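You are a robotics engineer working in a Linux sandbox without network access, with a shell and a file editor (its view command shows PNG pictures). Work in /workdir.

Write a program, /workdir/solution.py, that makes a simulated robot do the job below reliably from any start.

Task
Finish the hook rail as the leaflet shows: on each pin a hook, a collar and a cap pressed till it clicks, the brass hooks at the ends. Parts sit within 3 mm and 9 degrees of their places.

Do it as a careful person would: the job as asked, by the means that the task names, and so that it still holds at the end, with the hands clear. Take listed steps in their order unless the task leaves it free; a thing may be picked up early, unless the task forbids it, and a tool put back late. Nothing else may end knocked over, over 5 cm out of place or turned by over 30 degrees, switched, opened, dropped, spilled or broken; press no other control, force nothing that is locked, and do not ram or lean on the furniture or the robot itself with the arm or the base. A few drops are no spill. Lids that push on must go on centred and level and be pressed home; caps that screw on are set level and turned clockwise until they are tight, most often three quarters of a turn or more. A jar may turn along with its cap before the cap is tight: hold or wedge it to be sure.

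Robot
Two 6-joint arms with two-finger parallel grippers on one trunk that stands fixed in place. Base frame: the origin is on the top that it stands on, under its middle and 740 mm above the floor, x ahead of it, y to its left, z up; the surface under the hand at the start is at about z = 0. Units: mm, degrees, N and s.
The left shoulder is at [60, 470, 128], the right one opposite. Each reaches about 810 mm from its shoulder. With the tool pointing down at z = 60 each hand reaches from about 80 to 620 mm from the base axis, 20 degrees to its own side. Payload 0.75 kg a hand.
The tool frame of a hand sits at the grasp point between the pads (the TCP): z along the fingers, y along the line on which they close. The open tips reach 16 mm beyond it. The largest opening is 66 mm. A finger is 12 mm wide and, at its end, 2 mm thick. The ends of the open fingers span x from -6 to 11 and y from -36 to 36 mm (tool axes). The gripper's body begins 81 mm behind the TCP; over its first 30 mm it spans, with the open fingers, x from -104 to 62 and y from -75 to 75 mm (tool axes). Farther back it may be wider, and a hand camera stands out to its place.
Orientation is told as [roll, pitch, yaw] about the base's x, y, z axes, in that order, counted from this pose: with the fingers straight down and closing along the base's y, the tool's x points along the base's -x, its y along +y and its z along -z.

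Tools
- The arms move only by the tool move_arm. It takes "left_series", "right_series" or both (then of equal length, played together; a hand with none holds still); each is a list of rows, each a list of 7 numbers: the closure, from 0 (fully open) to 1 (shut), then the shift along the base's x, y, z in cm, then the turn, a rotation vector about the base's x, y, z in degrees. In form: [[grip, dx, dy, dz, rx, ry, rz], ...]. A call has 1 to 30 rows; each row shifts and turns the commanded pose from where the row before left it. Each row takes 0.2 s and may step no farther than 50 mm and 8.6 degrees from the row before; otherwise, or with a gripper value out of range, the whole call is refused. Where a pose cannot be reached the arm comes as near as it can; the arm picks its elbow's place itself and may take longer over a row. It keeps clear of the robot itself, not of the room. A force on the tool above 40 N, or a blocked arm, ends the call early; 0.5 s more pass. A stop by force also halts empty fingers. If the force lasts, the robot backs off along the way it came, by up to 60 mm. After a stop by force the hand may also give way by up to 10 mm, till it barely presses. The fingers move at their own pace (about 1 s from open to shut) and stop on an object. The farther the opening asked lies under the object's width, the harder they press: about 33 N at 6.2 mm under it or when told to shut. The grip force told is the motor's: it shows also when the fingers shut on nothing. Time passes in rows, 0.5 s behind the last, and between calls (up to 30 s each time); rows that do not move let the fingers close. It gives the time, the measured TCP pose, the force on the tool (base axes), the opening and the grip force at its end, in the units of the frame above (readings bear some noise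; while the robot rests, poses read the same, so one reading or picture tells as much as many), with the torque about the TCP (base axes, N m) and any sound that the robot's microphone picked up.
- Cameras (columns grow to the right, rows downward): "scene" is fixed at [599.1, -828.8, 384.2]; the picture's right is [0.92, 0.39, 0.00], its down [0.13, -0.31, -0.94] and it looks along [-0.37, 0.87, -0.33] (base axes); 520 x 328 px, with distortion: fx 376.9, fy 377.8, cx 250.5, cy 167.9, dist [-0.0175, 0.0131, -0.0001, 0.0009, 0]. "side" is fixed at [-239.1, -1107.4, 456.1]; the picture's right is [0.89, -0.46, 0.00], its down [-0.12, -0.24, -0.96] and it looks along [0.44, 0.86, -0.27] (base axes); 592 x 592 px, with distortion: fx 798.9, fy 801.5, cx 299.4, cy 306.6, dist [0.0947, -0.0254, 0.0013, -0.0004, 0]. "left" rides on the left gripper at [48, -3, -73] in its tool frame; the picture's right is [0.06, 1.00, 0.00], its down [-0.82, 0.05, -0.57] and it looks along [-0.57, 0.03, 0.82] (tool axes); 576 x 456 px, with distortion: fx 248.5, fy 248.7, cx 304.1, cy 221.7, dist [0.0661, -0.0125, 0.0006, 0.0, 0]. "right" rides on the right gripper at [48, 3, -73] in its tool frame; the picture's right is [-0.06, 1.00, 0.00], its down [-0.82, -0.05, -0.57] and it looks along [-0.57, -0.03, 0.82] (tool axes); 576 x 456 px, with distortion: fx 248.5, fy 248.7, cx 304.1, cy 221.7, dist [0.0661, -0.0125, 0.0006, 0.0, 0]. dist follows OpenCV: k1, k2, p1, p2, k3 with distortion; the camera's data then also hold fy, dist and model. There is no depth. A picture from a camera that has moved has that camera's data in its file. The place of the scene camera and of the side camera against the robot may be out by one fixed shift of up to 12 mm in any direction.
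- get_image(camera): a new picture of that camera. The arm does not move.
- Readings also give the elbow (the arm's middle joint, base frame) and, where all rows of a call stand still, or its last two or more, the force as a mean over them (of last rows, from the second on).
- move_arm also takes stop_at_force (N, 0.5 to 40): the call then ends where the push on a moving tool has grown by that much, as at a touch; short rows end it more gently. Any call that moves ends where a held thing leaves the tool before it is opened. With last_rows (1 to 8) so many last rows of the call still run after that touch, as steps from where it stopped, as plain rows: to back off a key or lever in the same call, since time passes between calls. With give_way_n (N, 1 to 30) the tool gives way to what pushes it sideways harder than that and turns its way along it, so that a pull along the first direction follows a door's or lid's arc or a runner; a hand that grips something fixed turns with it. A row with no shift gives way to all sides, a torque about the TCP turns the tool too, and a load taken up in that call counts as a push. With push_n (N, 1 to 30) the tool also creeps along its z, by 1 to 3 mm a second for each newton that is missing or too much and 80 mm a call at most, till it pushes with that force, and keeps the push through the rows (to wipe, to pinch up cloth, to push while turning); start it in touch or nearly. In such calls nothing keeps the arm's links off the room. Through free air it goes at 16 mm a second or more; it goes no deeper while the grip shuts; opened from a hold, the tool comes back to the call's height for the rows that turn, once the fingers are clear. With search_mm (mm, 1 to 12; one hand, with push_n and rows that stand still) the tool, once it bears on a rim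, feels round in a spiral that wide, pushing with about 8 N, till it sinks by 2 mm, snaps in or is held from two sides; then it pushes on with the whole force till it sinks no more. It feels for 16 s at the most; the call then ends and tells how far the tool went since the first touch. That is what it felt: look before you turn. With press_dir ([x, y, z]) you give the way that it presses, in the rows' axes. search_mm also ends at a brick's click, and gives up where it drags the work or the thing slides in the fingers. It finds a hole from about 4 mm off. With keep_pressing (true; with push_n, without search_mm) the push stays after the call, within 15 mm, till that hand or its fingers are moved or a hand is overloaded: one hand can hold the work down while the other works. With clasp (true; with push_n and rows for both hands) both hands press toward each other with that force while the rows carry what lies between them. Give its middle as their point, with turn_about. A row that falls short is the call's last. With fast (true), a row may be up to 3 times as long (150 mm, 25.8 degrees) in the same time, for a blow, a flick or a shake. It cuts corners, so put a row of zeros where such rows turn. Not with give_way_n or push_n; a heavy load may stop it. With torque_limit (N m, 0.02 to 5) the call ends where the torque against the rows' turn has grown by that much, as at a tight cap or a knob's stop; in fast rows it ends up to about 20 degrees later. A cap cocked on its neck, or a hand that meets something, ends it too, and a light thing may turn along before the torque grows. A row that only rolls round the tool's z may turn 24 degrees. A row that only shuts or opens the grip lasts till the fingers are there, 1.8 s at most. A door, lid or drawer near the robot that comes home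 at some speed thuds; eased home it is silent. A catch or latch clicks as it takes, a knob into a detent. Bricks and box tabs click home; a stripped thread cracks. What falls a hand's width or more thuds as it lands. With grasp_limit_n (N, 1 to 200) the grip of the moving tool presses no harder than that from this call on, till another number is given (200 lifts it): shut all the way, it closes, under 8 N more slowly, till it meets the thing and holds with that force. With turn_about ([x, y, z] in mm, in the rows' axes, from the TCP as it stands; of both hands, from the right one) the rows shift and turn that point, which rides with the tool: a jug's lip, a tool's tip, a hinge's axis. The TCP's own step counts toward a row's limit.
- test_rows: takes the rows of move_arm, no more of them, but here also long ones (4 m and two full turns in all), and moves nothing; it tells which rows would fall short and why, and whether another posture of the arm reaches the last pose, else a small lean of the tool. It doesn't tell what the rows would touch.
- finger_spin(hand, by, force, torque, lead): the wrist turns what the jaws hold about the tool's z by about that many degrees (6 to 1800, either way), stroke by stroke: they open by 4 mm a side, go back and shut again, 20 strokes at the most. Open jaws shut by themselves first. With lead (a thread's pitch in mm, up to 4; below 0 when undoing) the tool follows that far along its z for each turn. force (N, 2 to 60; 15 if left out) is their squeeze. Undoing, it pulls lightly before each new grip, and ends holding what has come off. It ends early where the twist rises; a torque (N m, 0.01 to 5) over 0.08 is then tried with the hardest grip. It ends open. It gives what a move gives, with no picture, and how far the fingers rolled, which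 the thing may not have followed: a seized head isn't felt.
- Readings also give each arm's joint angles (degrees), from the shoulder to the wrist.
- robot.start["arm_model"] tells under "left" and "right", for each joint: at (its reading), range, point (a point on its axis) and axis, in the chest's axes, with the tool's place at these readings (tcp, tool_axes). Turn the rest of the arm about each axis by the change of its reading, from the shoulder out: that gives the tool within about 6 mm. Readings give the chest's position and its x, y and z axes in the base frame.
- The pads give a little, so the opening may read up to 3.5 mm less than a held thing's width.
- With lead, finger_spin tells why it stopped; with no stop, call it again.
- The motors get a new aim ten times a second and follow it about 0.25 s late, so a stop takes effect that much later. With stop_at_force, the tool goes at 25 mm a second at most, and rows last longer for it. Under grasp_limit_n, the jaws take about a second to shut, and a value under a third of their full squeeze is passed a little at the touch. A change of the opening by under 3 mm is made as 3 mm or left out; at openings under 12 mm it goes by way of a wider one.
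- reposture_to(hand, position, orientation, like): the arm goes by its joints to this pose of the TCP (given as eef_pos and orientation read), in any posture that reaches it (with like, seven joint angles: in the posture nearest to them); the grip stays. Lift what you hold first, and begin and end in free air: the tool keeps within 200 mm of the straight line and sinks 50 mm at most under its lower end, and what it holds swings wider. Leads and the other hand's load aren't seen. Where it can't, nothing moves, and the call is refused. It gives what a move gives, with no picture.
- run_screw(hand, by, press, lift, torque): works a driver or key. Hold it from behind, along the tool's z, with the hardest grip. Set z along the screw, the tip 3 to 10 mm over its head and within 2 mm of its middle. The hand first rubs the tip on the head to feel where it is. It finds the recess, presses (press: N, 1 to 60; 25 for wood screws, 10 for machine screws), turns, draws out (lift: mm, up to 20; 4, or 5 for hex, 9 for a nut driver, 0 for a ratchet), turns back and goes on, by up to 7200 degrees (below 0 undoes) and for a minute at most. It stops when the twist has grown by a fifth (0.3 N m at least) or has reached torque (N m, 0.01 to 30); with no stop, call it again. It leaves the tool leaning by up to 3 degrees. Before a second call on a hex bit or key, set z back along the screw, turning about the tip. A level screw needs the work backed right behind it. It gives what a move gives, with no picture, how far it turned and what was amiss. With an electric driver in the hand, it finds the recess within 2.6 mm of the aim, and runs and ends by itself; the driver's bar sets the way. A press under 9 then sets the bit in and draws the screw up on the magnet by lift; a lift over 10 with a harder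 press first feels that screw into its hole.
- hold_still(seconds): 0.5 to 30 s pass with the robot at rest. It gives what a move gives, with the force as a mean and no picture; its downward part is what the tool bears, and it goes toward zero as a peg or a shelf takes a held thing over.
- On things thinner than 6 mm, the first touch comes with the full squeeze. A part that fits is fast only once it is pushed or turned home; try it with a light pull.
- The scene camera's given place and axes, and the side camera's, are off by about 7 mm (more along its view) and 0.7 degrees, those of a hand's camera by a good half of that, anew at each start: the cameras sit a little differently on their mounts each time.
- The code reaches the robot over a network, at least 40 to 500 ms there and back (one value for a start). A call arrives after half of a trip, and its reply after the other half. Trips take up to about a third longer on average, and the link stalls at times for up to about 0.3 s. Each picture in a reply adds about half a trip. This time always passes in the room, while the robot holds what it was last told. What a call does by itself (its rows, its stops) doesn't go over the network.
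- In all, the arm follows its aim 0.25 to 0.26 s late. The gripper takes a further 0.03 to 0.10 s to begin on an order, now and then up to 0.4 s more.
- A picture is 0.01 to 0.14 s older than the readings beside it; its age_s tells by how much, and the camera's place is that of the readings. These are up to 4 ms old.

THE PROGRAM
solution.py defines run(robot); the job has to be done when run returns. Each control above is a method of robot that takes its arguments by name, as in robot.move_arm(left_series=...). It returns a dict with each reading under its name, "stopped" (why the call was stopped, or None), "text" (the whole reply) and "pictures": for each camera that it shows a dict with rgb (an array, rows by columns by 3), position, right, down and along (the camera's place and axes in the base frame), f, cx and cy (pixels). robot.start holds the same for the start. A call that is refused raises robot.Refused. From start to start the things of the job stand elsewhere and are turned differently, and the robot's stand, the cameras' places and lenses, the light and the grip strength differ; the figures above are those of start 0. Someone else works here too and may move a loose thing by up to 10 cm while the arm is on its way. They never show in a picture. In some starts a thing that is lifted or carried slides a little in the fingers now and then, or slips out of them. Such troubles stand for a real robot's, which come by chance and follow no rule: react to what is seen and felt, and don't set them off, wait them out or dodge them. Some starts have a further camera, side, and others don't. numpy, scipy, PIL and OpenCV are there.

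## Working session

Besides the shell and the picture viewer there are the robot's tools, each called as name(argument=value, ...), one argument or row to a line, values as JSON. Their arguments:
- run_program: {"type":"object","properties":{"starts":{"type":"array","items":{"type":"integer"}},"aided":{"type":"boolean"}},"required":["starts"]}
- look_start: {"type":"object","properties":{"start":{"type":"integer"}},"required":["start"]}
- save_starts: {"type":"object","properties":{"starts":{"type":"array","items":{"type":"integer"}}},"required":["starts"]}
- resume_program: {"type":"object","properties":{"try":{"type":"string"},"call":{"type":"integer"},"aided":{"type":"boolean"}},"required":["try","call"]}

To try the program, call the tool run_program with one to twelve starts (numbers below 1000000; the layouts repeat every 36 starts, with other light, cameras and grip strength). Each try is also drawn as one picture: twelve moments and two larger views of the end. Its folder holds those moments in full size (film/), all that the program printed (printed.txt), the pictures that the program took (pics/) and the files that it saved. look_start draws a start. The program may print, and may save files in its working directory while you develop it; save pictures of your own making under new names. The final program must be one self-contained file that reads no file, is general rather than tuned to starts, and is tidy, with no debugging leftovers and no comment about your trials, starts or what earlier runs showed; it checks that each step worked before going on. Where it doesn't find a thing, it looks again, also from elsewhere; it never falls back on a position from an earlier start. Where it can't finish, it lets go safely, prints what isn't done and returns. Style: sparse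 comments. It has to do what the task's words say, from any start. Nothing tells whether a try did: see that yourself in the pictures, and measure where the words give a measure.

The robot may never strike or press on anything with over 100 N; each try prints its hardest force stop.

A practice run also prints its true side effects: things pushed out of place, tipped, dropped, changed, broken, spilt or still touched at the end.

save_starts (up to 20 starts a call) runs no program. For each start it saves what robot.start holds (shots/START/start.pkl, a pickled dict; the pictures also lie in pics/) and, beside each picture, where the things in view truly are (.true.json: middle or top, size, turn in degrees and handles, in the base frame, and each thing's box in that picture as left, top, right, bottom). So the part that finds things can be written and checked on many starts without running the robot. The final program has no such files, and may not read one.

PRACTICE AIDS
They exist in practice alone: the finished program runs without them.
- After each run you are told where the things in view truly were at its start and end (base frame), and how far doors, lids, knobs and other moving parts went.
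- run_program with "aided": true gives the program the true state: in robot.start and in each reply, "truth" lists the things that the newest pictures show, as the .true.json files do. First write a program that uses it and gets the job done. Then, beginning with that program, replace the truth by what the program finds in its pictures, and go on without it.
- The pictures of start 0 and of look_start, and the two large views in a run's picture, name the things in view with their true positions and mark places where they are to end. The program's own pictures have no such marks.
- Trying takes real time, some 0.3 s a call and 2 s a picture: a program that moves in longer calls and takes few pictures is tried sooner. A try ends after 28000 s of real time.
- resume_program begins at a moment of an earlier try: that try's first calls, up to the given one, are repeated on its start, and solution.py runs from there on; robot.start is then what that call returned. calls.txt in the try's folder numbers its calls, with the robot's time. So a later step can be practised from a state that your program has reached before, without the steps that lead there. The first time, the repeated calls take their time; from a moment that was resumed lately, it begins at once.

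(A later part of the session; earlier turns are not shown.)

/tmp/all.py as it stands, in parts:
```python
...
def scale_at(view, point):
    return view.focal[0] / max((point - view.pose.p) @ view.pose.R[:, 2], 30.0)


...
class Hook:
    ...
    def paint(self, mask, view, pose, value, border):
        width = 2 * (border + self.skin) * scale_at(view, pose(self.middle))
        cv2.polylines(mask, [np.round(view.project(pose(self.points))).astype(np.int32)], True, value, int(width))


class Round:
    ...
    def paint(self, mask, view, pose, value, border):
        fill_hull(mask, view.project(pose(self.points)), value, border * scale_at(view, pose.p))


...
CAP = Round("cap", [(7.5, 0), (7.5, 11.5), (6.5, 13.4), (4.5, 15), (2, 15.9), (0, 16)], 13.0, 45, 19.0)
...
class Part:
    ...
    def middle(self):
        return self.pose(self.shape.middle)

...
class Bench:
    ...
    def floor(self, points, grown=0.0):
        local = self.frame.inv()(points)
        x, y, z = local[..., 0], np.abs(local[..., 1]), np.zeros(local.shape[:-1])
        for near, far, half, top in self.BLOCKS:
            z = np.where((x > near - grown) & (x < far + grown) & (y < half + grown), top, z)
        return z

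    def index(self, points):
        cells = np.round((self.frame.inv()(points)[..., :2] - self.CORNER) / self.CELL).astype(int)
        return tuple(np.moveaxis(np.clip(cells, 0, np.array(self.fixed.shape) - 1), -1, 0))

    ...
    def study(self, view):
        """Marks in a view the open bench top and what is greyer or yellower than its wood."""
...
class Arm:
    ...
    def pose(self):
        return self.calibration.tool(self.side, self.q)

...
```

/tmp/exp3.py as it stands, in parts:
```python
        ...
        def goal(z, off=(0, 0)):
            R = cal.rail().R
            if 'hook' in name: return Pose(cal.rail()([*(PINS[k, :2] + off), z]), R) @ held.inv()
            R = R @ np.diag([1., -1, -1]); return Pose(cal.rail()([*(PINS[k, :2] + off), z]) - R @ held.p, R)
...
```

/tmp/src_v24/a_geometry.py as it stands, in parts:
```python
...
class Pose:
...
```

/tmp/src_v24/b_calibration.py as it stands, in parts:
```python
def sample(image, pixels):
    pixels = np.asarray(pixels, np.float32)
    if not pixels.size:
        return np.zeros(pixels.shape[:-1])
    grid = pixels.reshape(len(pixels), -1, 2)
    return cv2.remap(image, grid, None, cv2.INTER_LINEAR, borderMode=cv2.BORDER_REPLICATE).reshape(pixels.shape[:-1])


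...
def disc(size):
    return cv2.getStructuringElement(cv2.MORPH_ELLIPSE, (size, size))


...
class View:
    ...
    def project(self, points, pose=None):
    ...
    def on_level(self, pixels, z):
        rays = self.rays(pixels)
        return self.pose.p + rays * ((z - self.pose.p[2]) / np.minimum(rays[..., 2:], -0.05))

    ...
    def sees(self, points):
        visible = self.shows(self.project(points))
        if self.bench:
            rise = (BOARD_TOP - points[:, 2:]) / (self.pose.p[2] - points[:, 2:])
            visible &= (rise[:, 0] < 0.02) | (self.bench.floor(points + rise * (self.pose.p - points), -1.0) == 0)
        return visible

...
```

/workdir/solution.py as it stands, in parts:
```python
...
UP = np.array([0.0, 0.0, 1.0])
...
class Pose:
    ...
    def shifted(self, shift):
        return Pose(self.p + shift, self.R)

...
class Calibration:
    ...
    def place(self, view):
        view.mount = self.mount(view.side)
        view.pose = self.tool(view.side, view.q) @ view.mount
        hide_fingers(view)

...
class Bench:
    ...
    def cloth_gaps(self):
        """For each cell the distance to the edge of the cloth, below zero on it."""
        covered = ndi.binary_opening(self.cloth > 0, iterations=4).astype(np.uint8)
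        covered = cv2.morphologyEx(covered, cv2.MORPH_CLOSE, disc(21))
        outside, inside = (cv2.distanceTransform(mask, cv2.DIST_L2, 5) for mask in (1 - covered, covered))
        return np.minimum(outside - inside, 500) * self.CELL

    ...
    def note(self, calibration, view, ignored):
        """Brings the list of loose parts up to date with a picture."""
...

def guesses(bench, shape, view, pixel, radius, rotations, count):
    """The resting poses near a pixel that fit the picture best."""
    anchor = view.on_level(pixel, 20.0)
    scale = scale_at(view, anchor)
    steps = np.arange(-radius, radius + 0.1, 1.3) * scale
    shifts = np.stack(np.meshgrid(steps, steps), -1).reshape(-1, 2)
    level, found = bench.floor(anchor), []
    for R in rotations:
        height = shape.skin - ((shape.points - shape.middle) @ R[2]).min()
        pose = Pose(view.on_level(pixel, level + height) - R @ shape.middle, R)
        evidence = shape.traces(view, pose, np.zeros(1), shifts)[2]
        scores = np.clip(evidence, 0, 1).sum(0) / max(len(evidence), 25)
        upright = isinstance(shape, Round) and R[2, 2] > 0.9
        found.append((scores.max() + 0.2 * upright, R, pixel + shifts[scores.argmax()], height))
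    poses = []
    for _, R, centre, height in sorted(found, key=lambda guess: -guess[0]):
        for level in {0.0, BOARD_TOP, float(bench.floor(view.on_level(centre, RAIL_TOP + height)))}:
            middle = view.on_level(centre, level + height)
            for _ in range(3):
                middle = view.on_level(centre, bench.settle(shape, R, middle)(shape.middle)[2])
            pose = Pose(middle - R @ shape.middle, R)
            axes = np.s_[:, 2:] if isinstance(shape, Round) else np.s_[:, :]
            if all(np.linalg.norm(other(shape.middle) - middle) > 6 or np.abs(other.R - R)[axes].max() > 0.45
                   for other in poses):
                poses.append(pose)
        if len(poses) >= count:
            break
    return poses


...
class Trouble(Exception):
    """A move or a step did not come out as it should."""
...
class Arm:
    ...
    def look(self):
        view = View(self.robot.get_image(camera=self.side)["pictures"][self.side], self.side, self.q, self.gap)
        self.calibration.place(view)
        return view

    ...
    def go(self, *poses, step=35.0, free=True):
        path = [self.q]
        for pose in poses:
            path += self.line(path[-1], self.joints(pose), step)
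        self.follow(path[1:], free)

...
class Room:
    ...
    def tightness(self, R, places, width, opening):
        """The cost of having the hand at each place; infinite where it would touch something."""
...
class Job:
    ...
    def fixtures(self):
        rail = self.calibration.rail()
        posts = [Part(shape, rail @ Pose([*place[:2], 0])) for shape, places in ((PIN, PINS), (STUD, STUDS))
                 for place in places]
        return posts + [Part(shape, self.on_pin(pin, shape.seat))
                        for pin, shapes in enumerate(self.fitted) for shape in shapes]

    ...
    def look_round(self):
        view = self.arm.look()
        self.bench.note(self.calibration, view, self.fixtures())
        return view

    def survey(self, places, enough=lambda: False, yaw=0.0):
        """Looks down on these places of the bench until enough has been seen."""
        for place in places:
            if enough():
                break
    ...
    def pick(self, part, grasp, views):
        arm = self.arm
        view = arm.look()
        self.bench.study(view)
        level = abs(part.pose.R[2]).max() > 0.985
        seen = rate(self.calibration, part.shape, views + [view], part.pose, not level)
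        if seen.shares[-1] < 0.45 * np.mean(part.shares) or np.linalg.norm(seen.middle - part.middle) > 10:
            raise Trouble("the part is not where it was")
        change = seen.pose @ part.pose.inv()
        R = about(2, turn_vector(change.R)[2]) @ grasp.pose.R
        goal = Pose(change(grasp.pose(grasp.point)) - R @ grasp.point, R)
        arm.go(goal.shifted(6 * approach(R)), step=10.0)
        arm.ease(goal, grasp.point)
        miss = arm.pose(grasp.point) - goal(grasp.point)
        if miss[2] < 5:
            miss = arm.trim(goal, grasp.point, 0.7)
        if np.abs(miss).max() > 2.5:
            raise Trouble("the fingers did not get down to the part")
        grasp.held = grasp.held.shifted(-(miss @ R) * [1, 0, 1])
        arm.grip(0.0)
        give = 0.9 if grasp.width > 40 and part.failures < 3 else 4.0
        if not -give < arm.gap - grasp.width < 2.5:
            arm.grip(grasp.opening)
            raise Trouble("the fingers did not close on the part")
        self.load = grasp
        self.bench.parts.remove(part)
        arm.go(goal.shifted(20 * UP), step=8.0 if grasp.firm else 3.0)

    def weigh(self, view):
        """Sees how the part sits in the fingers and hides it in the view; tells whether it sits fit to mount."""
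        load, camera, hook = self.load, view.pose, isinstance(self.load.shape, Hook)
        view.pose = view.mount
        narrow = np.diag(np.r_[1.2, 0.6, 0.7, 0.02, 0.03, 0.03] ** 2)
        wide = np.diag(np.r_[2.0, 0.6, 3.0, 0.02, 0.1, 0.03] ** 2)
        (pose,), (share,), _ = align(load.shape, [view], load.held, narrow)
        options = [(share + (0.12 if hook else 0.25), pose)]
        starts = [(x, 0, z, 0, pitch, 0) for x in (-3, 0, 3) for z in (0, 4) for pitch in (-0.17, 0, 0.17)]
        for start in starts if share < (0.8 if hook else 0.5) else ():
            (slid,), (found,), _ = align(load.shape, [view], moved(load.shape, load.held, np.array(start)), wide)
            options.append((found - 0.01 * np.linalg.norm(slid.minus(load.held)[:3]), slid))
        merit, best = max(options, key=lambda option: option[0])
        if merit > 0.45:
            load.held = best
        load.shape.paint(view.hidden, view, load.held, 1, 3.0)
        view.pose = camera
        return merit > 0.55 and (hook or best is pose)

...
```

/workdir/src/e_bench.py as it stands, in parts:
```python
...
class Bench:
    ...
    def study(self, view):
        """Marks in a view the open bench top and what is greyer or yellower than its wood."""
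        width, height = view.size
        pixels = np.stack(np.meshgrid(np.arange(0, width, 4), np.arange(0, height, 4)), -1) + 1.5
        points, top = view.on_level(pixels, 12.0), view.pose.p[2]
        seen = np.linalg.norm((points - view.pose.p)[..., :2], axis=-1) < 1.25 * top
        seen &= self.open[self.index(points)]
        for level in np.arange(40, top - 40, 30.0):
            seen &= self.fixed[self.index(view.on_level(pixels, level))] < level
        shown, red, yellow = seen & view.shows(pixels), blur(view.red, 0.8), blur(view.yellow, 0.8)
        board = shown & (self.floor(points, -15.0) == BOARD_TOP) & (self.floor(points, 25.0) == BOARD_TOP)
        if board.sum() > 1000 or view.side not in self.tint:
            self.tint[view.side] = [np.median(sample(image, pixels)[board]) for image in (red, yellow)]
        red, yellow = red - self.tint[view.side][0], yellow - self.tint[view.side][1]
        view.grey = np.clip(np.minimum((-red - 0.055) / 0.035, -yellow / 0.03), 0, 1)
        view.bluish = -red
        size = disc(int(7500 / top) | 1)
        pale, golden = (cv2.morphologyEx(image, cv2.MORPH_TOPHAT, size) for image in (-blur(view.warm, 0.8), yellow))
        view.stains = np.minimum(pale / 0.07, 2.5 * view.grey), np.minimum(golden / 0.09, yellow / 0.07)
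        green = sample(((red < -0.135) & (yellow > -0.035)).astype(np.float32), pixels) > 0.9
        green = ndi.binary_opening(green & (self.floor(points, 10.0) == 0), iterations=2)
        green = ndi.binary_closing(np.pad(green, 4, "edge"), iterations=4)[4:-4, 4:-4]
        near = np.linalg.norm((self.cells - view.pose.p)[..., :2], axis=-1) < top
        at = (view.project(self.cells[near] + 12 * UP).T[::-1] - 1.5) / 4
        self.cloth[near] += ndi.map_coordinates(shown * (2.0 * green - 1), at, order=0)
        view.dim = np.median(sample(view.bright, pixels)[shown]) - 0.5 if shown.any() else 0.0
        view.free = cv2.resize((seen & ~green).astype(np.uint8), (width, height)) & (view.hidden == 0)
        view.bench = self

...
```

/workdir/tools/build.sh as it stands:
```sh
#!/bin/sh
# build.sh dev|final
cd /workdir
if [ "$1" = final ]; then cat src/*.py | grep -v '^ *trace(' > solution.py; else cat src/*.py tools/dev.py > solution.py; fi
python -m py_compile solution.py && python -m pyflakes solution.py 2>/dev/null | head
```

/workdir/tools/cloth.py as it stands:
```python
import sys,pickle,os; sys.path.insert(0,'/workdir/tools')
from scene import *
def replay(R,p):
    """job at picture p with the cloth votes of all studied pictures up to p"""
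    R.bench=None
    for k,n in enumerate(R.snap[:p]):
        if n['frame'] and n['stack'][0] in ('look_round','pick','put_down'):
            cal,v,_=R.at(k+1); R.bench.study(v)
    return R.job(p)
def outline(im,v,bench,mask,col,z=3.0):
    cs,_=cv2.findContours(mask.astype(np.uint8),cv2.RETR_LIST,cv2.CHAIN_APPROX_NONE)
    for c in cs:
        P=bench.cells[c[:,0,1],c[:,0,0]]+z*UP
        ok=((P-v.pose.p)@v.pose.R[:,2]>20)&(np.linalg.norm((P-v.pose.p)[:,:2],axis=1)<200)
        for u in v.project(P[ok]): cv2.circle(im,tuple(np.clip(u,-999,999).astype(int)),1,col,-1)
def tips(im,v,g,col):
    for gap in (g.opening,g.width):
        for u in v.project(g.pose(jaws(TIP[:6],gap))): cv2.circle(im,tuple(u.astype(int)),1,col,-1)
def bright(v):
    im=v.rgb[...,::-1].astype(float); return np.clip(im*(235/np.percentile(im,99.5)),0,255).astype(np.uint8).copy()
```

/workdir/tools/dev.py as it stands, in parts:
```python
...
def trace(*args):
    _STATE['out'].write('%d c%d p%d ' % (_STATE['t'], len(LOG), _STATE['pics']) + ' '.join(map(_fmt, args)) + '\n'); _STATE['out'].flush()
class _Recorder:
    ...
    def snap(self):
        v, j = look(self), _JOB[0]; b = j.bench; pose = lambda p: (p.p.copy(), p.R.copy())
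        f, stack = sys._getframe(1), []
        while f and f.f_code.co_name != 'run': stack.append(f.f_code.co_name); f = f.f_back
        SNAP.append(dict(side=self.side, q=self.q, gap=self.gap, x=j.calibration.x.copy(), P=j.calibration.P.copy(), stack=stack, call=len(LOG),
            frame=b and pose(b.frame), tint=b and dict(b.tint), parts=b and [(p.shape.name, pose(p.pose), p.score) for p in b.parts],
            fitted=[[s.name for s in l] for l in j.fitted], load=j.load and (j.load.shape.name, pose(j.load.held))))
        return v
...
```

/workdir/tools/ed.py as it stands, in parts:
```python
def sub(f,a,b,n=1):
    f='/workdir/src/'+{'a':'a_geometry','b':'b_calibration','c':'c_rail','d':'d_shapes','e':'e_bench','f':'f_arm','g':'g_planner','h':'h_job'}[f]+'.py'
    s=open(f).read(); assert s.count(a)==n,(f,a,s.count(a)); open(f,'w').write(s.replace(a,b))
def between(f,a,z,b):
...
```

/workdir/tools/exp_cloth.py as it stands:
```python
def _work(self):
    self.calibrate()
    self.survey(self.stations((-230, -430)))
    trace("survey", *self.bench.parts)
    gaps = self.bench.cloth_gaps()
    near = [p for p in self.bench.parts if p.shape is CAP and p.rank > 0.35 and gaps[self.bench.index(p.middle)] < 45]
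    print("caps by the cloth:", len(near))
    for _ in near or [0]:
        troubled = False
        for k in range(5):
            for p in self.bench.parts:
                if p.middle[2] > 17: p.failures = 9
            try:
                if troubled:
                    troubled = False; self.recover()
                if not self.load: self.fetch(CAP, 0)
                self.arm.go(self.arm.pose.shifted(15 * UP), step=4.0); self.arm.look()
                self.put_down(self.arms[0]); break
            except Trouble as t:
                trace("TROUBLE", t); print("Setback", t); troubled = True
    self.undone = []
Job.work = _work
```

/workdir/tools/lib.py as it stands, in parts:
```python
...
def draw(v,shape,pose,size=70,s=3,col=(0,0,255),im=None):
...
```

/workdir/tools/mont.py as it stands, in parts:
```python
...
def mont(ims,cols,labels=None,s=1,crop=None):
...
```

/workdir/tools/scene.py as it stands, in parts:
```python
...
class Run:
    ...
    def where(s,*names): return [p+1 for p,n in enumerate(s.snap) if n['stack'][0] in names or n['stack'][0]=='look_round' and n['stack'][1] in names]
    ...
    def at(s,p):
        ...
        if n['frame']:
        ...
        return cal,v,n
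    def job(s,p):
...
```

View /tmp/m.png

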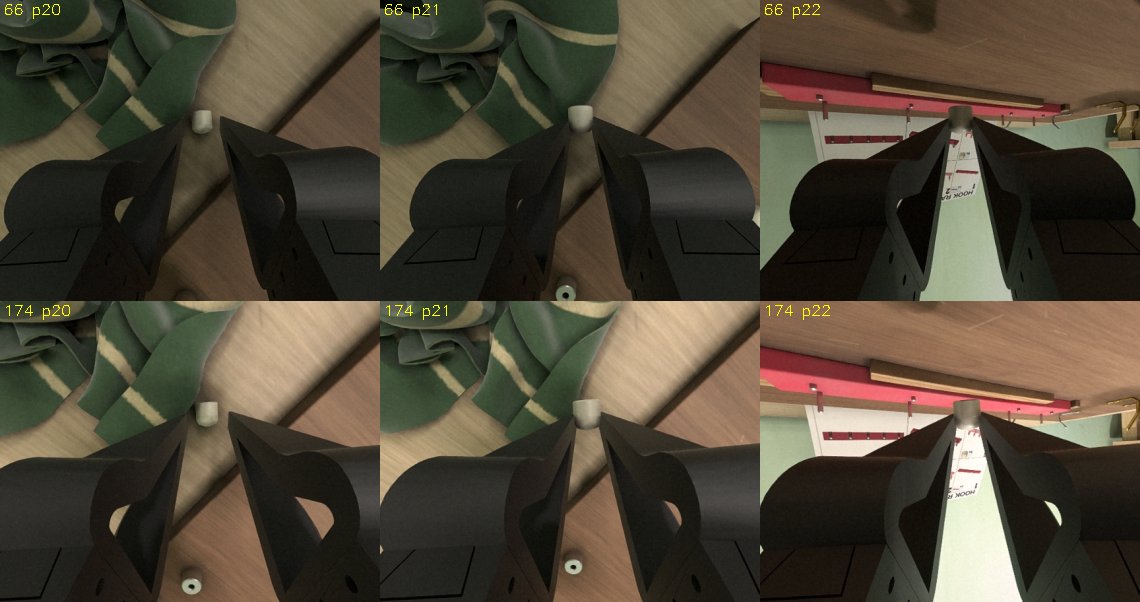

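```bash
cd /workdir; sed -n '/^class View/,/^def /p' src/b_calibration.py src/a_geometry.py | head -70; grep -n "def sample" -A6 src/*.py; python - <<'E'
import sys; sys.path.insert(0,'tools')
from ed import *
sub('e','''        green = sample(((red < -0.135) & (yellow > -0.035)).astype(np.float32), pixels) > 0.9
        green = ndi.binary_opening(green & (self.floor(points, 10.0) == 0), iterations=2)
''','''        view.green = ((red < -0.135) & (yellow > -0.035)).astype(np.float32)
        green = ndi.binary_opening((sample(view.green, pixels) > 0.9) & (self.floor(points, 10.0) == 0), iterations=2)
''')
E
cat > /tmp/t3.py <<'E'
import sys; sys.path.insert(0,'/workdir/tools')
from cloth import *
def new_cloth(before, after, part, draw=None):
    hidden = after.hidden.copy(); part.shape.paint(hidden, after, part.pose, 1, 2.0)
    fresh = cv2.morphologyEx(after.green, cv2.MORPH_OPEN, disc(7)) > hidden
    pixels = np.argwhere(fresh)[:, ::-1].astype(float)
    points = after.on_level(pixels, 18.0)
    old = cv2.dilate(before.green, disc(15))
    odd = before.sees(points) & (sample(old, before.project(points)) < 0.5) & (np.linalg.norm((points - part.middle)[:, :2], axis=1) < 60)
    if draw is not None:
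        for u in pixels[odd].astype(int): draw[u[1],u[0]]=(0,0,255)
    return odd.sum() / scale_at(after, part.middle * [1, 1, 0]) ** 2
ims,labs=[],[]
for s in (45,81,117,1017,54,90,126,162,66,102,138,174):
    R=Run(f'026_start{s}')
    for p in R.where('_work'):
        _,b,_=R.at(p-1); R.bench.study(b); j,a=R.job(p); R.bench.study(a); n=R.snap[p-1]
        part=Part(CAP,j.arm.pose@Pose(*n['load'][1])); im=bright(a)
        x=new_cloth(b,a,part,im); print(s,p,'%.0f'%x,(a.pose.p-b.pose.p).round()); ims.append(im[0:300,130:470]); labs.append(f'{s} {x:.0f}')
cv2.imwrite('/tmp/m.png',mont(ims,6,labs,s=0.6))
E
OMP_NUM_THREADS=1 python /tmp/t3.py; ls runs/025_start1017/pics
```

```text
class View:
    """One picture of a hand camera; pose is where that camera is believed to have been."""

    def __init__(self, picture, side, q, gap):
        self.side, self.q, self.gap = side, q, gap
        self.rgb = blur(picture["rgb"].astype(np.float32), 0.5)
        self.focal = np.array([picture["f"], picture.get("fy", picture["f"])])
        self.centre = np.array([picture["cx"], picture["cy"]])
        self.dist = np.array(picture.get("dist", np.zeros(5)), float)
        self.size = np.array(self.rgb.shape[1::-1])
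        self.light = self.rgb.mean(2)
        R, G, B = self.rgb.transpose(2, 0, 1)
        self.red = (R - G) / (R + G + 20)
        self.warm = (R - B) / (R + B + 20)
        self.yellow = (G - B) / (G + B + 20)
        self.bright = np.log(self.light + 10)
        self.maps = {}
        self.pose = self.mount = self.hidden = self.bench = None

    def project(self, points, pose=None):
        pose = pose or self.pose
        local = (np.asarray(points, float) - pose.p) @ pose.R
        xy = local[..., :2] / np.maximum(local[..., 2:], 1.0)
        r2 = np.minimum((xy ** 2).sum(-1, keepdims=True), 3.0)
        k1, k2, p1, p2, k3 = self.dist
        shear = 2 * xy[..., :1] * xy[..., 1:] * [p1, p2] + (r2 + 2 * xy ** 2) * [p2, p1]
        return (xy * (1 + r2 * (k1 + r2 * (k2 + r2 * k3))) + shear) * self.focal + self.centre

    def rays(self, pixels):
        pixels = np.asarray(pixels, float)
        seen = (pixels - self.centre) / self.focal
        xy = seen.copy()
        for _ in range(6):
            ray = np.concatenate([xy, np.ones_like(xy[..., :1])], -1)
            xy = xy + seen - (self.project(ray * 100, Pose()) - self.centre) / self.focal
        return unit(ray) @ self.pose.R.T

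    def on_level(self, pixels, z):
        rays = self.rays(pixels)
        return self.pose.p + rays * ((z - self.pose.p[2]) / np.minimum(rays[..., 2:], -0.05))

    def shows(self, pixels):
        return ((pixels > 3) & (pixels < self.size - 4)).all(-1) & (sample(self.hidden, pixels) == 0)

    def sees(self, points):
        visible = self.shows(self.project(points))
        if self.bench:
            rise = (BOARD_TOP - points[:, 2:]) / (self.pose.p[2] - points[:, 2:])
            visible &= (rise[:, 0] < 0.02) | (self.bench.floor(points + rise * (self.pose.p - points), -1.0) == 0)
        return visible

    def normals(self, points, along, outward, pose=None):
        pixels = self.project(points, pose)
        across = unit(self.project(points + along, pose) - pixels)[:, ::-1] * [-1, 1]
        facing = ((self.project(points + outward, pose) - pixels) * across).sum(1)
        return pixels, across * np.sign(facing)[:, None]

    def steps(self, image, pixels, normals, reach, behind=False):
        """Places of a step in the image along each normal, with the levels before and after."""
        s = np.arange(-reach - 3, reach + 3.01, 0.25)
        line = pixels[:, None] + normals[:, None] * s[:, None]
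        profile = sample(image, line)
        inner, outer = profile[:, :6].mean(1), profile[:, -6:].mean(1)
        share = (profile - outer[:, None]) / (inner - outer + 1e-6)[:, None]
        offset = s[0] - 0.125 + 0.25 * np.clip(1.6 * share - 0.3, 0, 1).sum(1)
        clean = (np.abs(share - (s < offset[:, None])) * (np.abs(s - offset[:, None]) > 2.5)).max(1)
        usable = (behind | self.shows(line).all(1)) & (clean < 0.4)
        return pixels + normals * offset[:, None], inner, outer, usable


src/b_calibration.py:3:def sample(image, pixels):
src/b_calibration.py-4-    pixels = np.asarray(pixels, np.float32)
src/b_calibration.py-5-    if not pixels.size:
src/b_calibration.py-6-        return np.zeros(pixels.shape[:-1])
src/b_calibration.py-7-    grid = pixels.reshape(len(pixels), -1, 2)
src/b_calibration.py-8-    return cv2.remap(image, grid, None, cv2.INTER_LINEAR, borderMode=cv2.BORDER_REPLICATE).reshape(pixels.shape[:-1])
src/b_calibration.py-9-
45 21 0 [-2. -2. 11.]
643_right.json
643_right.png
645_right.json
645_right.png
647_right.json
647_right.pngTraceback (most recent call last):
  File "/tmp/t3.py", line 19, in <module>
    x=new_cloth(b,a,part,im); print(s,p,'%.0f'%x,(a.pose.p-b.pose.p).round()); ims.append(im[0:300,130:470]); labs.append(f'{s} {x:.0f}')
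  File "/tmp/t3.py", line 9, in new_cloth
    odd = before.sees(points) & (sample(old, before.project(points)) < 0.5) & (np.linalg.norm((points - part.middle)[:, :2], axis=1) < 60)
          ~~~~~~~~~~~^^^^^^^^
  File "/tmp/all.py", line 214, in sees
    visible = self.shows(self.project(points))
  File "/tmp/all.py", line 211, in shows
    return ((pixels > 3) & (pixels < self.size - 4)).all(-1) & (sample(self.hidden, pixels) == 0)
                                                                ~~~~~~^^^^^^^^^^^^^^^^^^^^^
  File "/tmp/all.py", line 133, in sample
    return cv2.remap(image, grid, None, cv2.INTER_LINEAR, borderMode=cv2.BORDER_REPLICATE).reshape(pixels.shape[:-1])
           ~~~~~~~~~^^^^^^^^^^^^^^^^^^^^^^^^^^^^^^^^^^^^^^^^^^^^^^^^^^^^^^^^^^^^^^^^^^^^^^
cv2.error: OpenCV(4.12.0) /io/opencv/modules/imgproc/src/imgwarp.cpp:1713: error: (-215:Assertion failed) dst.cols < SHRT_MAX && dst.rows < SHRT_MAX && src.cols < SHRT_MAX && src.rows < SHRT_MAX in function 'remap'
```

View /tmp/m.png

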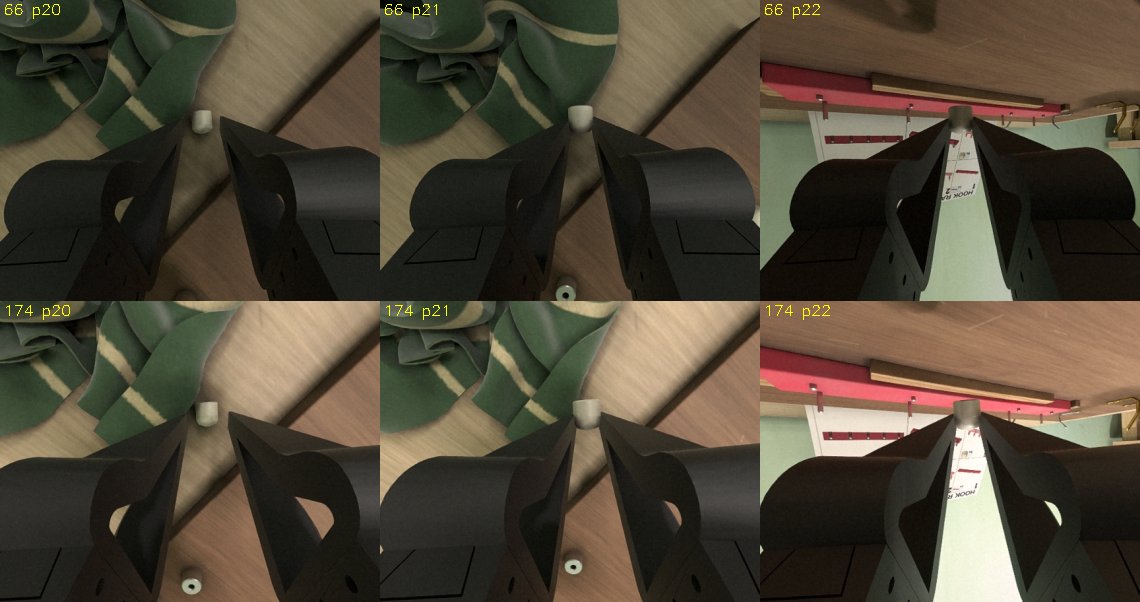

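```bash
cd /workdir; python - <<'E'
s=open('/tmp/t3.py').read()
i=s.index('def new_cloth'); j=s.index('ims,labs=[],[]')
s=s[:i]+'''def new_cloth(before, after, part, draw=None):
    steps = np.arange(-60.0, 61)
    points = np.array([(x, y, 18.0) for x in part.middle[0] + steps for y in part.middle[1] + steps])
    part.shape.paint(after.hidden, after, part.pose, 1, 2.0)
    was = sample(cv2.dilate(before.green, disc(13)), before.project(points))
    now = sample(cv2.erode(after.green, disc(5)), after.project(points))
    odd = (now > was + 0.5) & before.sees(points) & after.sees(points)
    if draw is not None:
        for u in after.project(points[odd]).astype(int): cv2.circle(draw,tuple(u),1,(0,0,255),-1)
    return odd.sum()
'''+s[j:]
open('/tmp/t3.py','w').write(s)
E
OMP_NUM_THREADS=1 python /tmp/t3.py
```

```text
45 21 0 [-2. -2. 11.]
45 26 2 [-8. -0. 14.]
81 21 0 [-1.  1. 12.]
81 25 0 [-6.  1. 12.]
117 21 0 [-5. -4. 12.]
117 26 0 [-1. -0. 13.]
1017 21 0 [-0.  1. 16.]
1017 27 0 [ 7.  1. 13.]
54 21 17 [10. -1. 16.]
90 21 0 [ 3. -2. 17.]
126 21 6 [-6. -2. 12.]
162 21 15 [ 2.  3. 14.]
66 21 512 [-0.  1. 13.]
102 21 282 [ 1. -1. 14.]
138 21 19 [ 1. -2. 14.]
174 21 27 [ 1.  1. 13.]
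```

View /tmp/m.png

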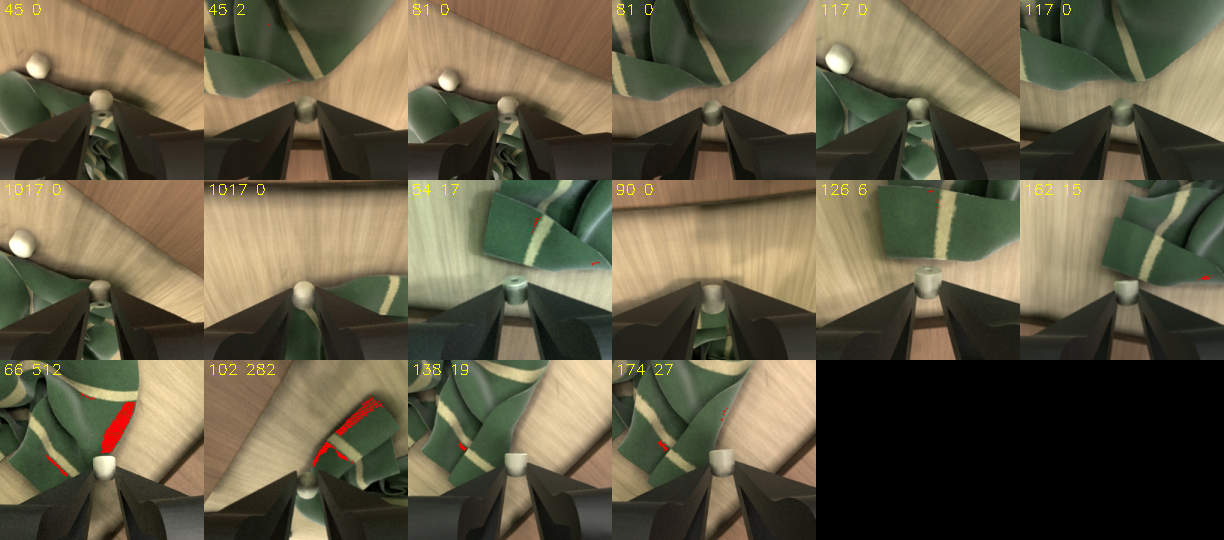

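```bash
cd /workdir; python - <<'E'
import sys; sys.path.insert(0,'tools')
from ed import *
sub('e','''def guesses(bench, shape''','''def cloth_moved(before, after, place):
    """Whether cloth shows round a place where the earlier view had none."""
    points = np.array([(place[0] + x, place[1] + y, 18.0) for x in range(-60, 61) for y in range(-60, 61)])
    was = sample(cv2.dilate(before.green, disc(13)), before.project(points))
    now = sample(cv2.erode(after.green, disc(5)), after.project(points))
    trace("  cloth", ((now > was + 0.5) & before.sees(points) & after.sees(points)).sum())
    return ((now > was + 0.5) & before.sees(points) & after.sees(points)).sum() > 100


def guesses(bench, shape''')
sub('h','''        arm.go(goal.shifted(20 * UP), step=8.0 if grasp.firm else 3.0)
''','''        arm.go(goal.shifted(20 * UP), step=8.0 if grasp.firm else 3.0)
        if self.bench.cloth_gaps()[self.bench.index(part.points)].min() < 20:
            self.mind_cloth(goal, view)

    def mind_cloth(self, goal, before):
        """Sets the load down again, farther from the cloth, if that has come up with it."""
        arm, load, room = self.arm, self.load, self.room()
        arm.go(goal.shifted(35 * UP), step=3.0)
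        view = arm.look()
        load.shape.paint(view.hidden, view, arm.pose @ load.held, 1, 2.0)
        self.bench.study(view)
        if cloth_moved(before, view, goal.p):
            shifts = (0, -8, 8, -16, 16)
            places = goal.p + [(x, y, 0) for x in shifts for y in shifts]
            pose = Pose(places[room.tightness(goal.R, places, load.width, load.opening).argmin()], goal.R)
            trace("aside", pose.p - goal.p)
            arm.go(pose.shifted(20 * UP), step=3.0)
            self.lower(pose)
            raise Trouble("the cloth came up with the part")
''')
sub('h','''                self.bench.note(self.calibration, view, self.fixtures())
        arm.go(pose.shifted(5 * UP), step=10.0)
''','''                self.bench.note(self.calibration, view, self.fixtures())
        self.lower(pose)

    def lower(self, pose):
        arm, load = self.arm, self.load
        arm.go(pose.shifted(5 * UP), step=10.0)
''')
s=open('tools/exp_cloth.py').read()
s=s.replace("                self.arm.go(self.arm.pose.shifted(15 * UP), step=4.0); self.arm.look()\n","").replace("range(5)","range(7)").replace("    self.undone = []\n","    self.undone = self.undone[:1]\n")
open('tools/exp_cloth.py','w').write(s)
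E
tools/build.sh dev; cat tools/exp_cloth.py >> solution.py; python -m py_compile solution.py
```

```text
(no output)
```

run_program(
  starts=[66,102,210,246,282,318,354],
  aided=true,
)

```text
start 66: the program ran to its end; ended at 291 s after 85 calls; force stops 0; side effects: none; picture: runs/027_start66/film.png
truly, at the start (base frame, mm): tall brass hook middle [309.0, 410.0, 47.0], turned -90.0 degrees; metal collar middle [496.0, -202.0, 23.0], turned -90.0 degrees; short steel hook middle [361.0, 545.0, 6.0], turned 107.0 degrees; metal collar middle [510.0, -248.0, 23.0], turned -77.0 degrees; short steel hook middle [408.0, 367.0, 38.0], turned 70.0 degrees; metal collar middle [475.0, -354.0, 23.0], turned 19.0 degrees; short steel hook middle [534.0, 291.0, 20.0], turned -154.0 degrees; metal collar middle [388.0, -243.0, 23.0], turned 138.0 degrees; tall brass hook middle [309.0, 340.0, 47.0], turned -90.0 degrees; metal collar middle [432.0, -346.0, 23.0], turned 160.0 degrees; cream dome cap middle [342.0, -179.0, 26.0], turned -61.0 degrees; cream dome cap middle [371.0, -281.0, 26.0], turned -161.0 degrees; cream dome cap middle [329.0, -423.0, 7.0], turned 134.0 degrees; cream dome cap middle [278.0, -194.0, 26.0], turned -43.0 degrees; cream dome cap middle [298.0, -292.0, 26.0], turned 77.0 degrees; pinned red rail middle [365.0, 60.0, 36.0], turned -90.0 degrees
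truly, at the end (base frame, mm): tall brass hook middle [309.0, 410.0, 47.0], turned -90.0 degrees; metal collar middle [496.0, -202.0, 23.0], turned -90.0 degrees; short steel hook middle [361.0, 545.0, 6.0], turned 107.0 degrees; metal collar middle [510.0, -248.0, 23.0], turned -77.0 degrees; short steel hook middle [408.0, 367.0, 38.0], turned 70.0 degrees; metal collar middle [475.0, -354.0, 23.0], turned 19.0 degrees; short steel hook middle [534.0, 291.0, 20.0], turned -154.0 degrees; metal collar middle [388.0, -243.0, 23.0], turned 138.0 degrees; tall brass hook middle [309.0, 340.0, 47.0], turned -90.0 degrees; metal collar middle [432.0, -346.0, 23.0], turned 160.0 degrees; cream dome cap middle [229.0, 85.0, 26.0], turned 76.0 degrees; cream dome cap middle [371.0, -281.0, 26.0], turned -161.0 degrees; cream dome cap middle [251.0, 11.0, 26.0], turned 80.0 degrees; cream dome cap middle [278.0, -194.0, 26.0], turned -43.0 degrees; cream dome cap middle [298.0, -292.0, 26.0], turned 77.0 degrees; green cloth middle [343.0, -562.0, 19.0], its own corners [[441.0, -643.0, 1.0], [351.0, -503.0, 4.0], [387.0, -457.0, 6.0], [211.0, -664.0, 1.0]], 31% lying open
caps by the cloth: 2
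Not done: brass hook on pin 5

start 102: the program ran to its end; ended at 192 s after 61 calls; force stops 0; side effects: none; picture: runs/027_start102/film.png
truly, at the start (base frame, mm): tall brass hook middle [309.0, 410.0, 47.0], turned -90.0 degrees; metal collar middle [496.0, -202.0, 23.0], turned -90.0 degrees; short steel hook middle [361.0, 545.0, 6.0], turned 107.0 degrees; metal collar middle [510.0, -248.0, 23.0], turned -77.0 degrees; short steel hook middle [408.0, 366.0, 38.0], turned 70.0 degrees; metal collar middle [475.0, -354.0, 23.0], turned 19.0 degrees; short steel hook middle [534.0, 291.0, 20.0], turned -154.0 degrees; metal collar middle [388.0, -243.0, 23.0], turned 138.0 degrees; tall brass hook middle [309.0, 340.0, 47.0], turned -90.0 degrees; metal collar middle [432.0, -346.0, 23.0], turned 160.0 degrees; cream dome cap middle [342.0, -179.0, 26.0], turned -61.0 degrees; cream dome cap middle [371.0, -281.0, 26.0], turned -161.0 degrees; cream dome cap middle [328.0, -423.0, 7.0], turned 134.0 degrees; cream dome cap middle [278.0, -194.0, 26.0], turned -43.0 degrees; cream dome cap middle [298.0, -292.0, 26.0], turned 77.0 degrees; pinned red rail middle [365.0, 60.0, 36.0], turned -90.0 degrees
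truly, at the end (base frame, mm): tall brass hook middle [309.0, 410.0, 47.0], turned -90.0 degrees; metal collar middle [496.0, -202.0, 23.0], turned -90.0 degrees; short steel hook middle [361.0, 545.0, 6.0], turned 107.0 degrees; metal collar middle [510.0, -248.0, 23.0], turned -77.0 degrees; short steel hook middle [408.0, 366.0, 38.0], turned 70.0 degrees; metal collar middle [475.0, -354.0, 23.0], turned 19.0 degrees; short steel hook middle [534.0, 291.0, 20.0], turned -154.0 degrees; metal collar middle [388.0, -243.0, 23.0], turned 138.0 degrees; tall brass hook middle [309.0, 340.0, 47.0], turned -90.0 degrees; metal collar middle [432.0, -346.0, 23.0], turned 160.0 degrees; cream dome cap middle [342.0, -179.0, 26.0], turned -61.0 degrees; cream dome cap middle [371.0, -281.0, 26.0], turned -161.0 degrees; cream dome cap middle [252.0, 11.0, 26.0], turned 80.0 degrees; cream dome cap middle [278.0, -194.0, 26.0], turned -43.0 degrees; cream dome cap middle [298.0, -292.0, 26.0], turned 76.0 degrees; green cloth middle [342.0, -562.0, 19.0], its own corners [[440.0, -643.0, 1.0], [351.0, -503.0, 4.0], [388.0, -460.0, 8.0], [210.0, -664.0, 1.0]], 31% lying open
caps by the cloth: 1
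Not done: brass hook on pin 5

start 210: the program ran to its end; ended at 201 s after 60 calls; force stops 0; side effects: none; picture: runs/027_start210/film.png
truly, at the start (base frame, mm): tall brass hook middle [309.0, 410.0, 47.0], turned -90.0 degrees; metal collar middle [496.0, -202.0, 23.0], turned -90.0 degrees; short steel hook middle [361.0, 545.0, 6.0], turned 107.0 degrees; metal collar middle [510.0, -248.0, 23.0], turned -77.0 degrees; short steel hook middle [408.0, 366.0, 38.0], turned 70.0 degrees; metal collar middle [475.0, -354.0, 23.0], turned 19.0 degrees; short steel hook middle [534.0, 291.0, 20.0], turned -154.0 degrees; metal collar middle [388.0, -243.0, 23.0], turned 138.0 degrees; tall brass hook middle [309.0, 340.0, 47.0], turned -90.0 degrees; metal collar middle [432.0, -346.0, 23.0], turned 160.0 degrees; cream dome cap middle [342.0, -179.0, 26.0], turned -61.0 degrees; cream dome cap middle [371.0, -281.0, 26.0], turned -161.0 degrees; cream dome cap middle [328.0, -423.0, 7.0], turned 134.0 degrees; cream dome cap middle [278.0, -194.0, 26.0], turned -43.0 degrees; cream dome cap middle [298.0, -292.0, 26.0], turned 77.0 degrees; pinned red rail middle [365.0, 60.0, 36.0], turned -90.0 degrees
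truly, at the end (base frame, mm): tall brass hook middle [309.0, 410.0, 47.0], turned -90.0 degrees; metal collar middle [496.0, -202.0, 23.0], turned -90.0 degrees; short steel hook middle [361.0, 545.0, 6.0], turned 107.0 degrees; metal collar middle [510.0, -248.0, 23.0], turned -77.0 degrees; short steel hook middle [408.0, 366.0, 38.0], turned 70.0 degrees; metal collar middle [475.0, -354.0, 23.0], turned 19.0 degrees; short steel hook middle [534.0, 291.0, 20.0], turned -154.0 degrees; metal collar middle [388.0, -243.0, 23.0], turned 138.0 degrees; tall brass hook middle [309.0, 340.0, 47.0], turned -90.0 degrees; metal collar middle [432.0, -346.0, 23.0], turned 160.0 degrees; cream dome cap middle [342.0, -179.0, 26.0], turned -61.0 degrees; cream dome cap middle [371.0, -281.0, 26.0], turned -161.0 degrees; cream dome cap middle [252.0, 11.0, 26.0], turned 81.0 degrees; cream dome cap middle [278.0, -194.0, 26.0], turned -43.0 degrees; cream dome cap middle [298.0, -292.0, 26.0], turned 76.0 degrees; green cloth middle [342.0, -562.0, 19.0], its own corners [[440.0, -643.0, 1.0], [351.0, -503.0, 4.0], [388.0, -459.0, 7.0], [210.0, -664.0, 1.0]], 31% lying open
caps by the cloth: 1
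Not done: brass hook on pin 5

start 246: the program ran to its end; ended at 172 s after 60 calls; force stops 0; side effects: none; picture: runs/027_start246/film.png
truly, at the start (base frame, mm): tall brass hook middle [309.0, 410.0, 47.0], turned -90.0 degrees; metal collar middle [496.0, -202.0, 23.0], turned -90.0 degrees; short steel hook middle [361.0, 545.0, 6.0], turned 107.0 degrees; metal collar middle [510.0, -248.0, 23.0], turned -77.0 degrees; short steel hook middle [408.0, 367.0, 38.0], turned 70.0 degrees; metal collar middle [475.0, -354.0, 23.0], turned 19.0 degrees; metal collar middle [388.0, -243.0, 23.0], turned 138.0 degrees; tall brass hook middle [309.0, 340.0, 47.0], turned -90.0 degrees; metal collar middle [432.0, -346.0, 23.0], turned 160.0 degrees; cream dome cap middle [342.0, -179.0, 26.0], turned -61.0 degrees; cream dome cap middle [371.0, -281.0, 26.0], turned -161.0 degrees; cream dome cap middle [329.0, -423.0, 7.0], turned 134.0 degrees; cream dome cap middle [278.0, -194.0, 26.0], turned -43.0 degrees; cream dome cap middle [298.0, -292.0, 26.0], turned 77.0 degrees; pinned red rail middle [365.0, 60.0, 36.0], turned -90.0 degrees; rail work board middle [355.0, 60.0, 15.0], turned -90.0 degrees
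truly, at the end (base frame, mm): tall brass hook middle [309.0, 410.0, 47.0], turned -90.0 degrees; metal collar middle [496.0, -202.0, 23.0], turned -90.0 degrees; short steel hook middle [361.0, 545.0, 6.0], turned 107.0 degrees; metal collar middle [510.0, -248.0, 23.0], turned -77.0 degrees; short steel hook middle [408.0, 367.0, 38.0], turned 70.0 degrees; metal collar middle [475.0, -354.0, 23.0], turned 19.0 degrees; metal collar middle [388.0, -243.0, 23.0], turned 138.0 degrees; tall brass hook middle [309.0, 340.0, 47.0], turned -90.0 degrees; metal collar middle [432.0, -346.0, 23.0], turned 160.0 degrees; cream dome cap middle [342.0, -179.0, 26.0], turned -61.0 degrees; cream dome cap middle [371.0, -281.0, 26.0], turned -161.0 degrees; cream dome cap middle [252.0, 10.0, 26.0], turned 72.0 degrees; cream dome cap middle [278.0, -194.0, 26.0], turned -43.0 degrees; cream dome cap middle [298.0, -292.0, 26.0], turned 77.0 degrees; green cloth middle [343.0, -562.0, 19.0], its own corners [[441.0, -643.0, 1.0], [351.0, -503.0, 4.0], [387.0, -462.0, 7.0], [211.0, -664.0, 1.0]], 31% lying open; pinned red rail middle [365.0, 60.0, 36.0], turned -90.0 degrees
caps by the cloth: 1
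Not done: brass hook on pin 5

start 282: the program ran to its end; ended at 184 s after 60 calls; force stops 0; side effects: none; picture: runs/027_start282/film.png
truly, at the start (base frame, mm): tall brass hook middle [309.0, 410.0, 47.0], turned -90.0 degrees; metal collar middle [496.0, -202.0, 23.0], turned -90.0 degrees; short steel hook middle [361.0, 545.0, 6.0], turned 107.0 degrees; metal collar middle [510.0, -248.0, 23.0], turned -77.0 degrees; short steel hook middle [408.0, 366.0, 38.0], turned 70.0 degrees; metal collar middle [475.0, -354.0, 23.0], turned 19.0 degrees; short steel hook middle [534.0, 291.0, 20.0], turned -154.0 degrees; metal collar middle [388.0, -243.0, 23.0], turned 138.0 degrees; tall brass hook middle [309.0, 340.0, 47.0], turned -90.0 degrees; metal collar middle [432.0, -346.0, 23.0], turned 160.0 degrees; cream dome cap middle [342.0, -179.0, 26.0], turned -61.0 degrees; cream dome cap middle [371.0, -281.0, 26.0], turned -161.0 degrees; cream dome cap middle [328.0, -423.0, 7.0], turned 134.0 degrees; cream dome cap middle [278.0, -194.0, 26.0], turned -43.0 degrees; cream dome cap middle [298.0, -292.0, 26.0], turned 77.0 degrees; pinned red rail middle [365.0, 60.0, 36.0], turned -90.0 degrees
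truly, at the end (base frame, mm): tall brass hook middle [309.0, 410.0, 47.0], turned -90.0 degrees; metal collar middle [496.0, -202.0, 23.0], turned -90.0 degrees; short steel hook middle [361.0, 545.0, 6.0], turned 107.0 degrees; metal collar middle [510.0, -248.0, 23.0], turned -77.0 degrees; short steel hook middle [408.0, 366.0, 38.0], turned 70.0 degrees; metal collar middle [475.0, -354.0, 23.0], turned 19.0 degrees; short steel hook middle [534.0, 291.0, 20.0], turned -154.0 degrees; metal collar middle [388.0, -243.0, 23.0], turned 137.0 degrees; tall brass hook middle [309.0, 340.0, 47.0], turned -90.0 degrees; metal collar middle [432.0, -346.0, 23.0], turned 160.0 degrees; cream dome cap middle [342.0, -179.0, 26.0], turned -61.0 degrees; cream dome cap middle [371.0, -281.0, 26.0], turned -161.0 degrees; cream dome cap middle [251.0, 10.0, 26.0], turned 84.0 degrees; cream dome cap middle [278.0, -194.0, 26.0], turned -43.0 degrees; cream dome cap middle [298.0, -292.0, 26.0], turned 76.0 degrees; green cloth middle [342.0, -562.0, 19.0], its own corners [[440.0, -643.0, 1.0], [351.0, -503.0, 4.0], [388.0, -461.0, 7.0], [210.0, -664.0, 1.0]], 31% lying open
caps by the cloth: 1
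Not done: brass hook on pin 5

start 318: the program ran to its end; ended at 214 s after 62 calls; force stops 0; side effects: none; picture: runs/027_start318/film.png
truly, at the start (base frame, mm): tall brass hook middle [309.0, 410.0, 47.0], turned -90.0 degrees; metal collar middle [496.0, -202.0, 23.0], turned -90.0 degrees; short steel hook middle [361.0, 545.0, 6.0], turned 107.0 degrees; metal collar middle [510.0, -248.0, 23.0], turned -77.0 degrees; short steel hook middle [408.0, 366.0, 38.0], turned 70.0 degrees; metal collar middle [475.0, -354.0, 23.0], turned 19.0 degrees; short steel hook middle [534.0, 291.0, 20.0], turned -154.0 degrees; metal collar middle [388.0, -243.0, 23.0], turned 138.0 degrees; tall brass hook middle [309.0, 340.0, 47.0], turned -90.0 degrees; metal collar middle [432.0, -346.0, 23.0], turned 160.0 degrees; cream dome cap middle [342.0, -179.0, 26.0], turned -61.0 degrees; cream dome cap middle [371.0, -281.0, 26.0], turned -161.0 degrees; cream dome cap middle [328.0, -423.0, 7.0], turned 134.0 degrees; cream dome cap middle [278.0, -194.0, 26.0], turned -43.0 degrees; cream dome cap middle [298.0, -292.0, 26.0], turned 77.0 degrees; pinned red rail middle [365.0, 60.0, 36.0], turned -90.0 degrees
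truly, at the end (base frame, mm): tall brass hook middle [309.0, 410.0, 47.0], turned -90.0 degrees; metal collar middle [496.0, -202.0, 23.0], turned -90.0 degrees; short steel hook middle [361.0, 545.0, 6.0], turned 107.0 degrees; metal collar middle [510.0, -248.0, 23.0], turned -77.0 degrees; short steel hook middle [408.0, 366.0, 38.0], turned 70.0 degrees; metal collar middle [475.0, -354.0, 23.0], turned 19.0 degrees; short steel hook middle [534.0, 291.0, 20.0], turned -154.0 degrees; metal collar middle [388.0, -243.0, 23.0], turned 137.0 degrees; tall brass hook middle [309.0, 340.0, 47.0], turned -90.0 degrees; metal collar middle [432.0, -346.0, 23.0], turned 160.0 degrees; cream dome cap middle [342.0, -179.0, 26.0], turned -61.0 degrees; cream dome cap middle [371.0, -281.0, 26.0], turned -161.0 degrees; cream dome cap middle [252.0, 10.0, 26.0], turned 84.0 degrees; cream dome cap middle [278.0, -194.0, 26.0], turned -43.0 degrees; cream dome cap middle [298.0, -292.0, 26.0], turned 76.0 degrees; green cloth middle [342.0, -562.0, 19.0], its own corners [[440.0, -643.0, 1.0], [351.0, -503.0, 4.0], [385.0, -466.0, 13.0], [210.0, -664.0, 1.0]], 31% lying open
caps by the cloth: 1
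Not done: brass hook on pin 5

start 354: the program ran to its end; ended at 187 s after 61 calls; force stops 0; side effects: none; picture: runs/027_start354/film.png
truly, at the start (base frame, mm): tall brass hook middle [309.0, 410.0, 47.0], turned -90.0 degrees; metal collar middle [496.0, -202.0, 23.0], turned -90.0 degrees; short steel hook middle [361.0, 545.0, 6.0], turned 107.0 degrees; metal collar middle [510.0, -248.0, 23.0], turned -77.0 degrees; short steel hook middle [408.0, 367.0, 38.0], turned 70.0 degrees; metal collar middle [475.0, -354.0, 23.0], turned 19.0 degrees; short steel hook middle [534.0, 291.0, 20.0], turned -154.0 degrees; metal collar middle [388.0, -243.0, 23.0], turned 138.0 degrees; tall brass hook middle [309.0, 340.0, 47.0], turned -90.0 degrees; metal collar middle [432.0, -346.0, 23.0], turned 160.0 degrees; cream dome cap middle [342.0, -179.0, 26.0], turned -61.0 degrees; cream dome cap middle [371.0, -281.0, 26.0], turned -161.0 degrees; cream dome cap middle [329.0, -423.0, 7.0], turned 134.0 degrees; cream dome cap middle [278.0, -194.0, 26.0], turned -43.0 degrees; cream dome cap middle [298.0, -292.0, 26.0], turned 77.0 degrees; pinned red rail middle [365.0, 60.0, 36.0], turned -90.0 degrees
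truly, at the end (base frame, mm): tall brass hook middle [309.0, 410.0, 47.0], turned -90.0 degrees; metal collar middle [496.0, -202.0, 23.0], turned -90.0 degrees; short steel hook middle [361.0, 545.0, 6.0], turned 107.0 degrees; metal collar middle [510.0, -248.0, 23.0], turned -77.0 degrees; short steel hook middle [408.0, 367.0, 38.0], turned 70.0 degrees; metal collar middle [475.0, -354.0, 23.0], turned 19.0 degrees; short steel hook middle [534.0, 291.0, 20.0], turned -154.0 degrees; metal collar middle [388.0, -243.0, 23.0], turned 138.0 degrees; tall brass hook middle [309.0, 340.0, 47.0], turned -90.0 degrees; metal collar middle [432.0, -346.0, 23.0], turned 160.0 degrees; cream dome cap middle [342.0, -179.0, 26.0], turned -61.0 degrees; cream dome cap middle [371.0, -281.0, 26.0], turned -161.0 degrees; cream dome cap middle [252.0, 11.0, 26.0], turned 79.0 degrees; cream dome cap middle [278.0, -194.0, 26.0], turned -43.0 degrees; cream dome cap middle [298.0, -292.0, 26.0], turned 77.0 degrees; green cloth middle [343.0, -562.0, 19.0], its own corners [[441.0, -643.0, 1.0], [351.0, -503.0, 4.0], [387.0, -458.0, 7.0], [211.0, -664.0, 1.0]], 31% lying open
caps by the cloth: 1
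Not done: brass hook on pin 5
```

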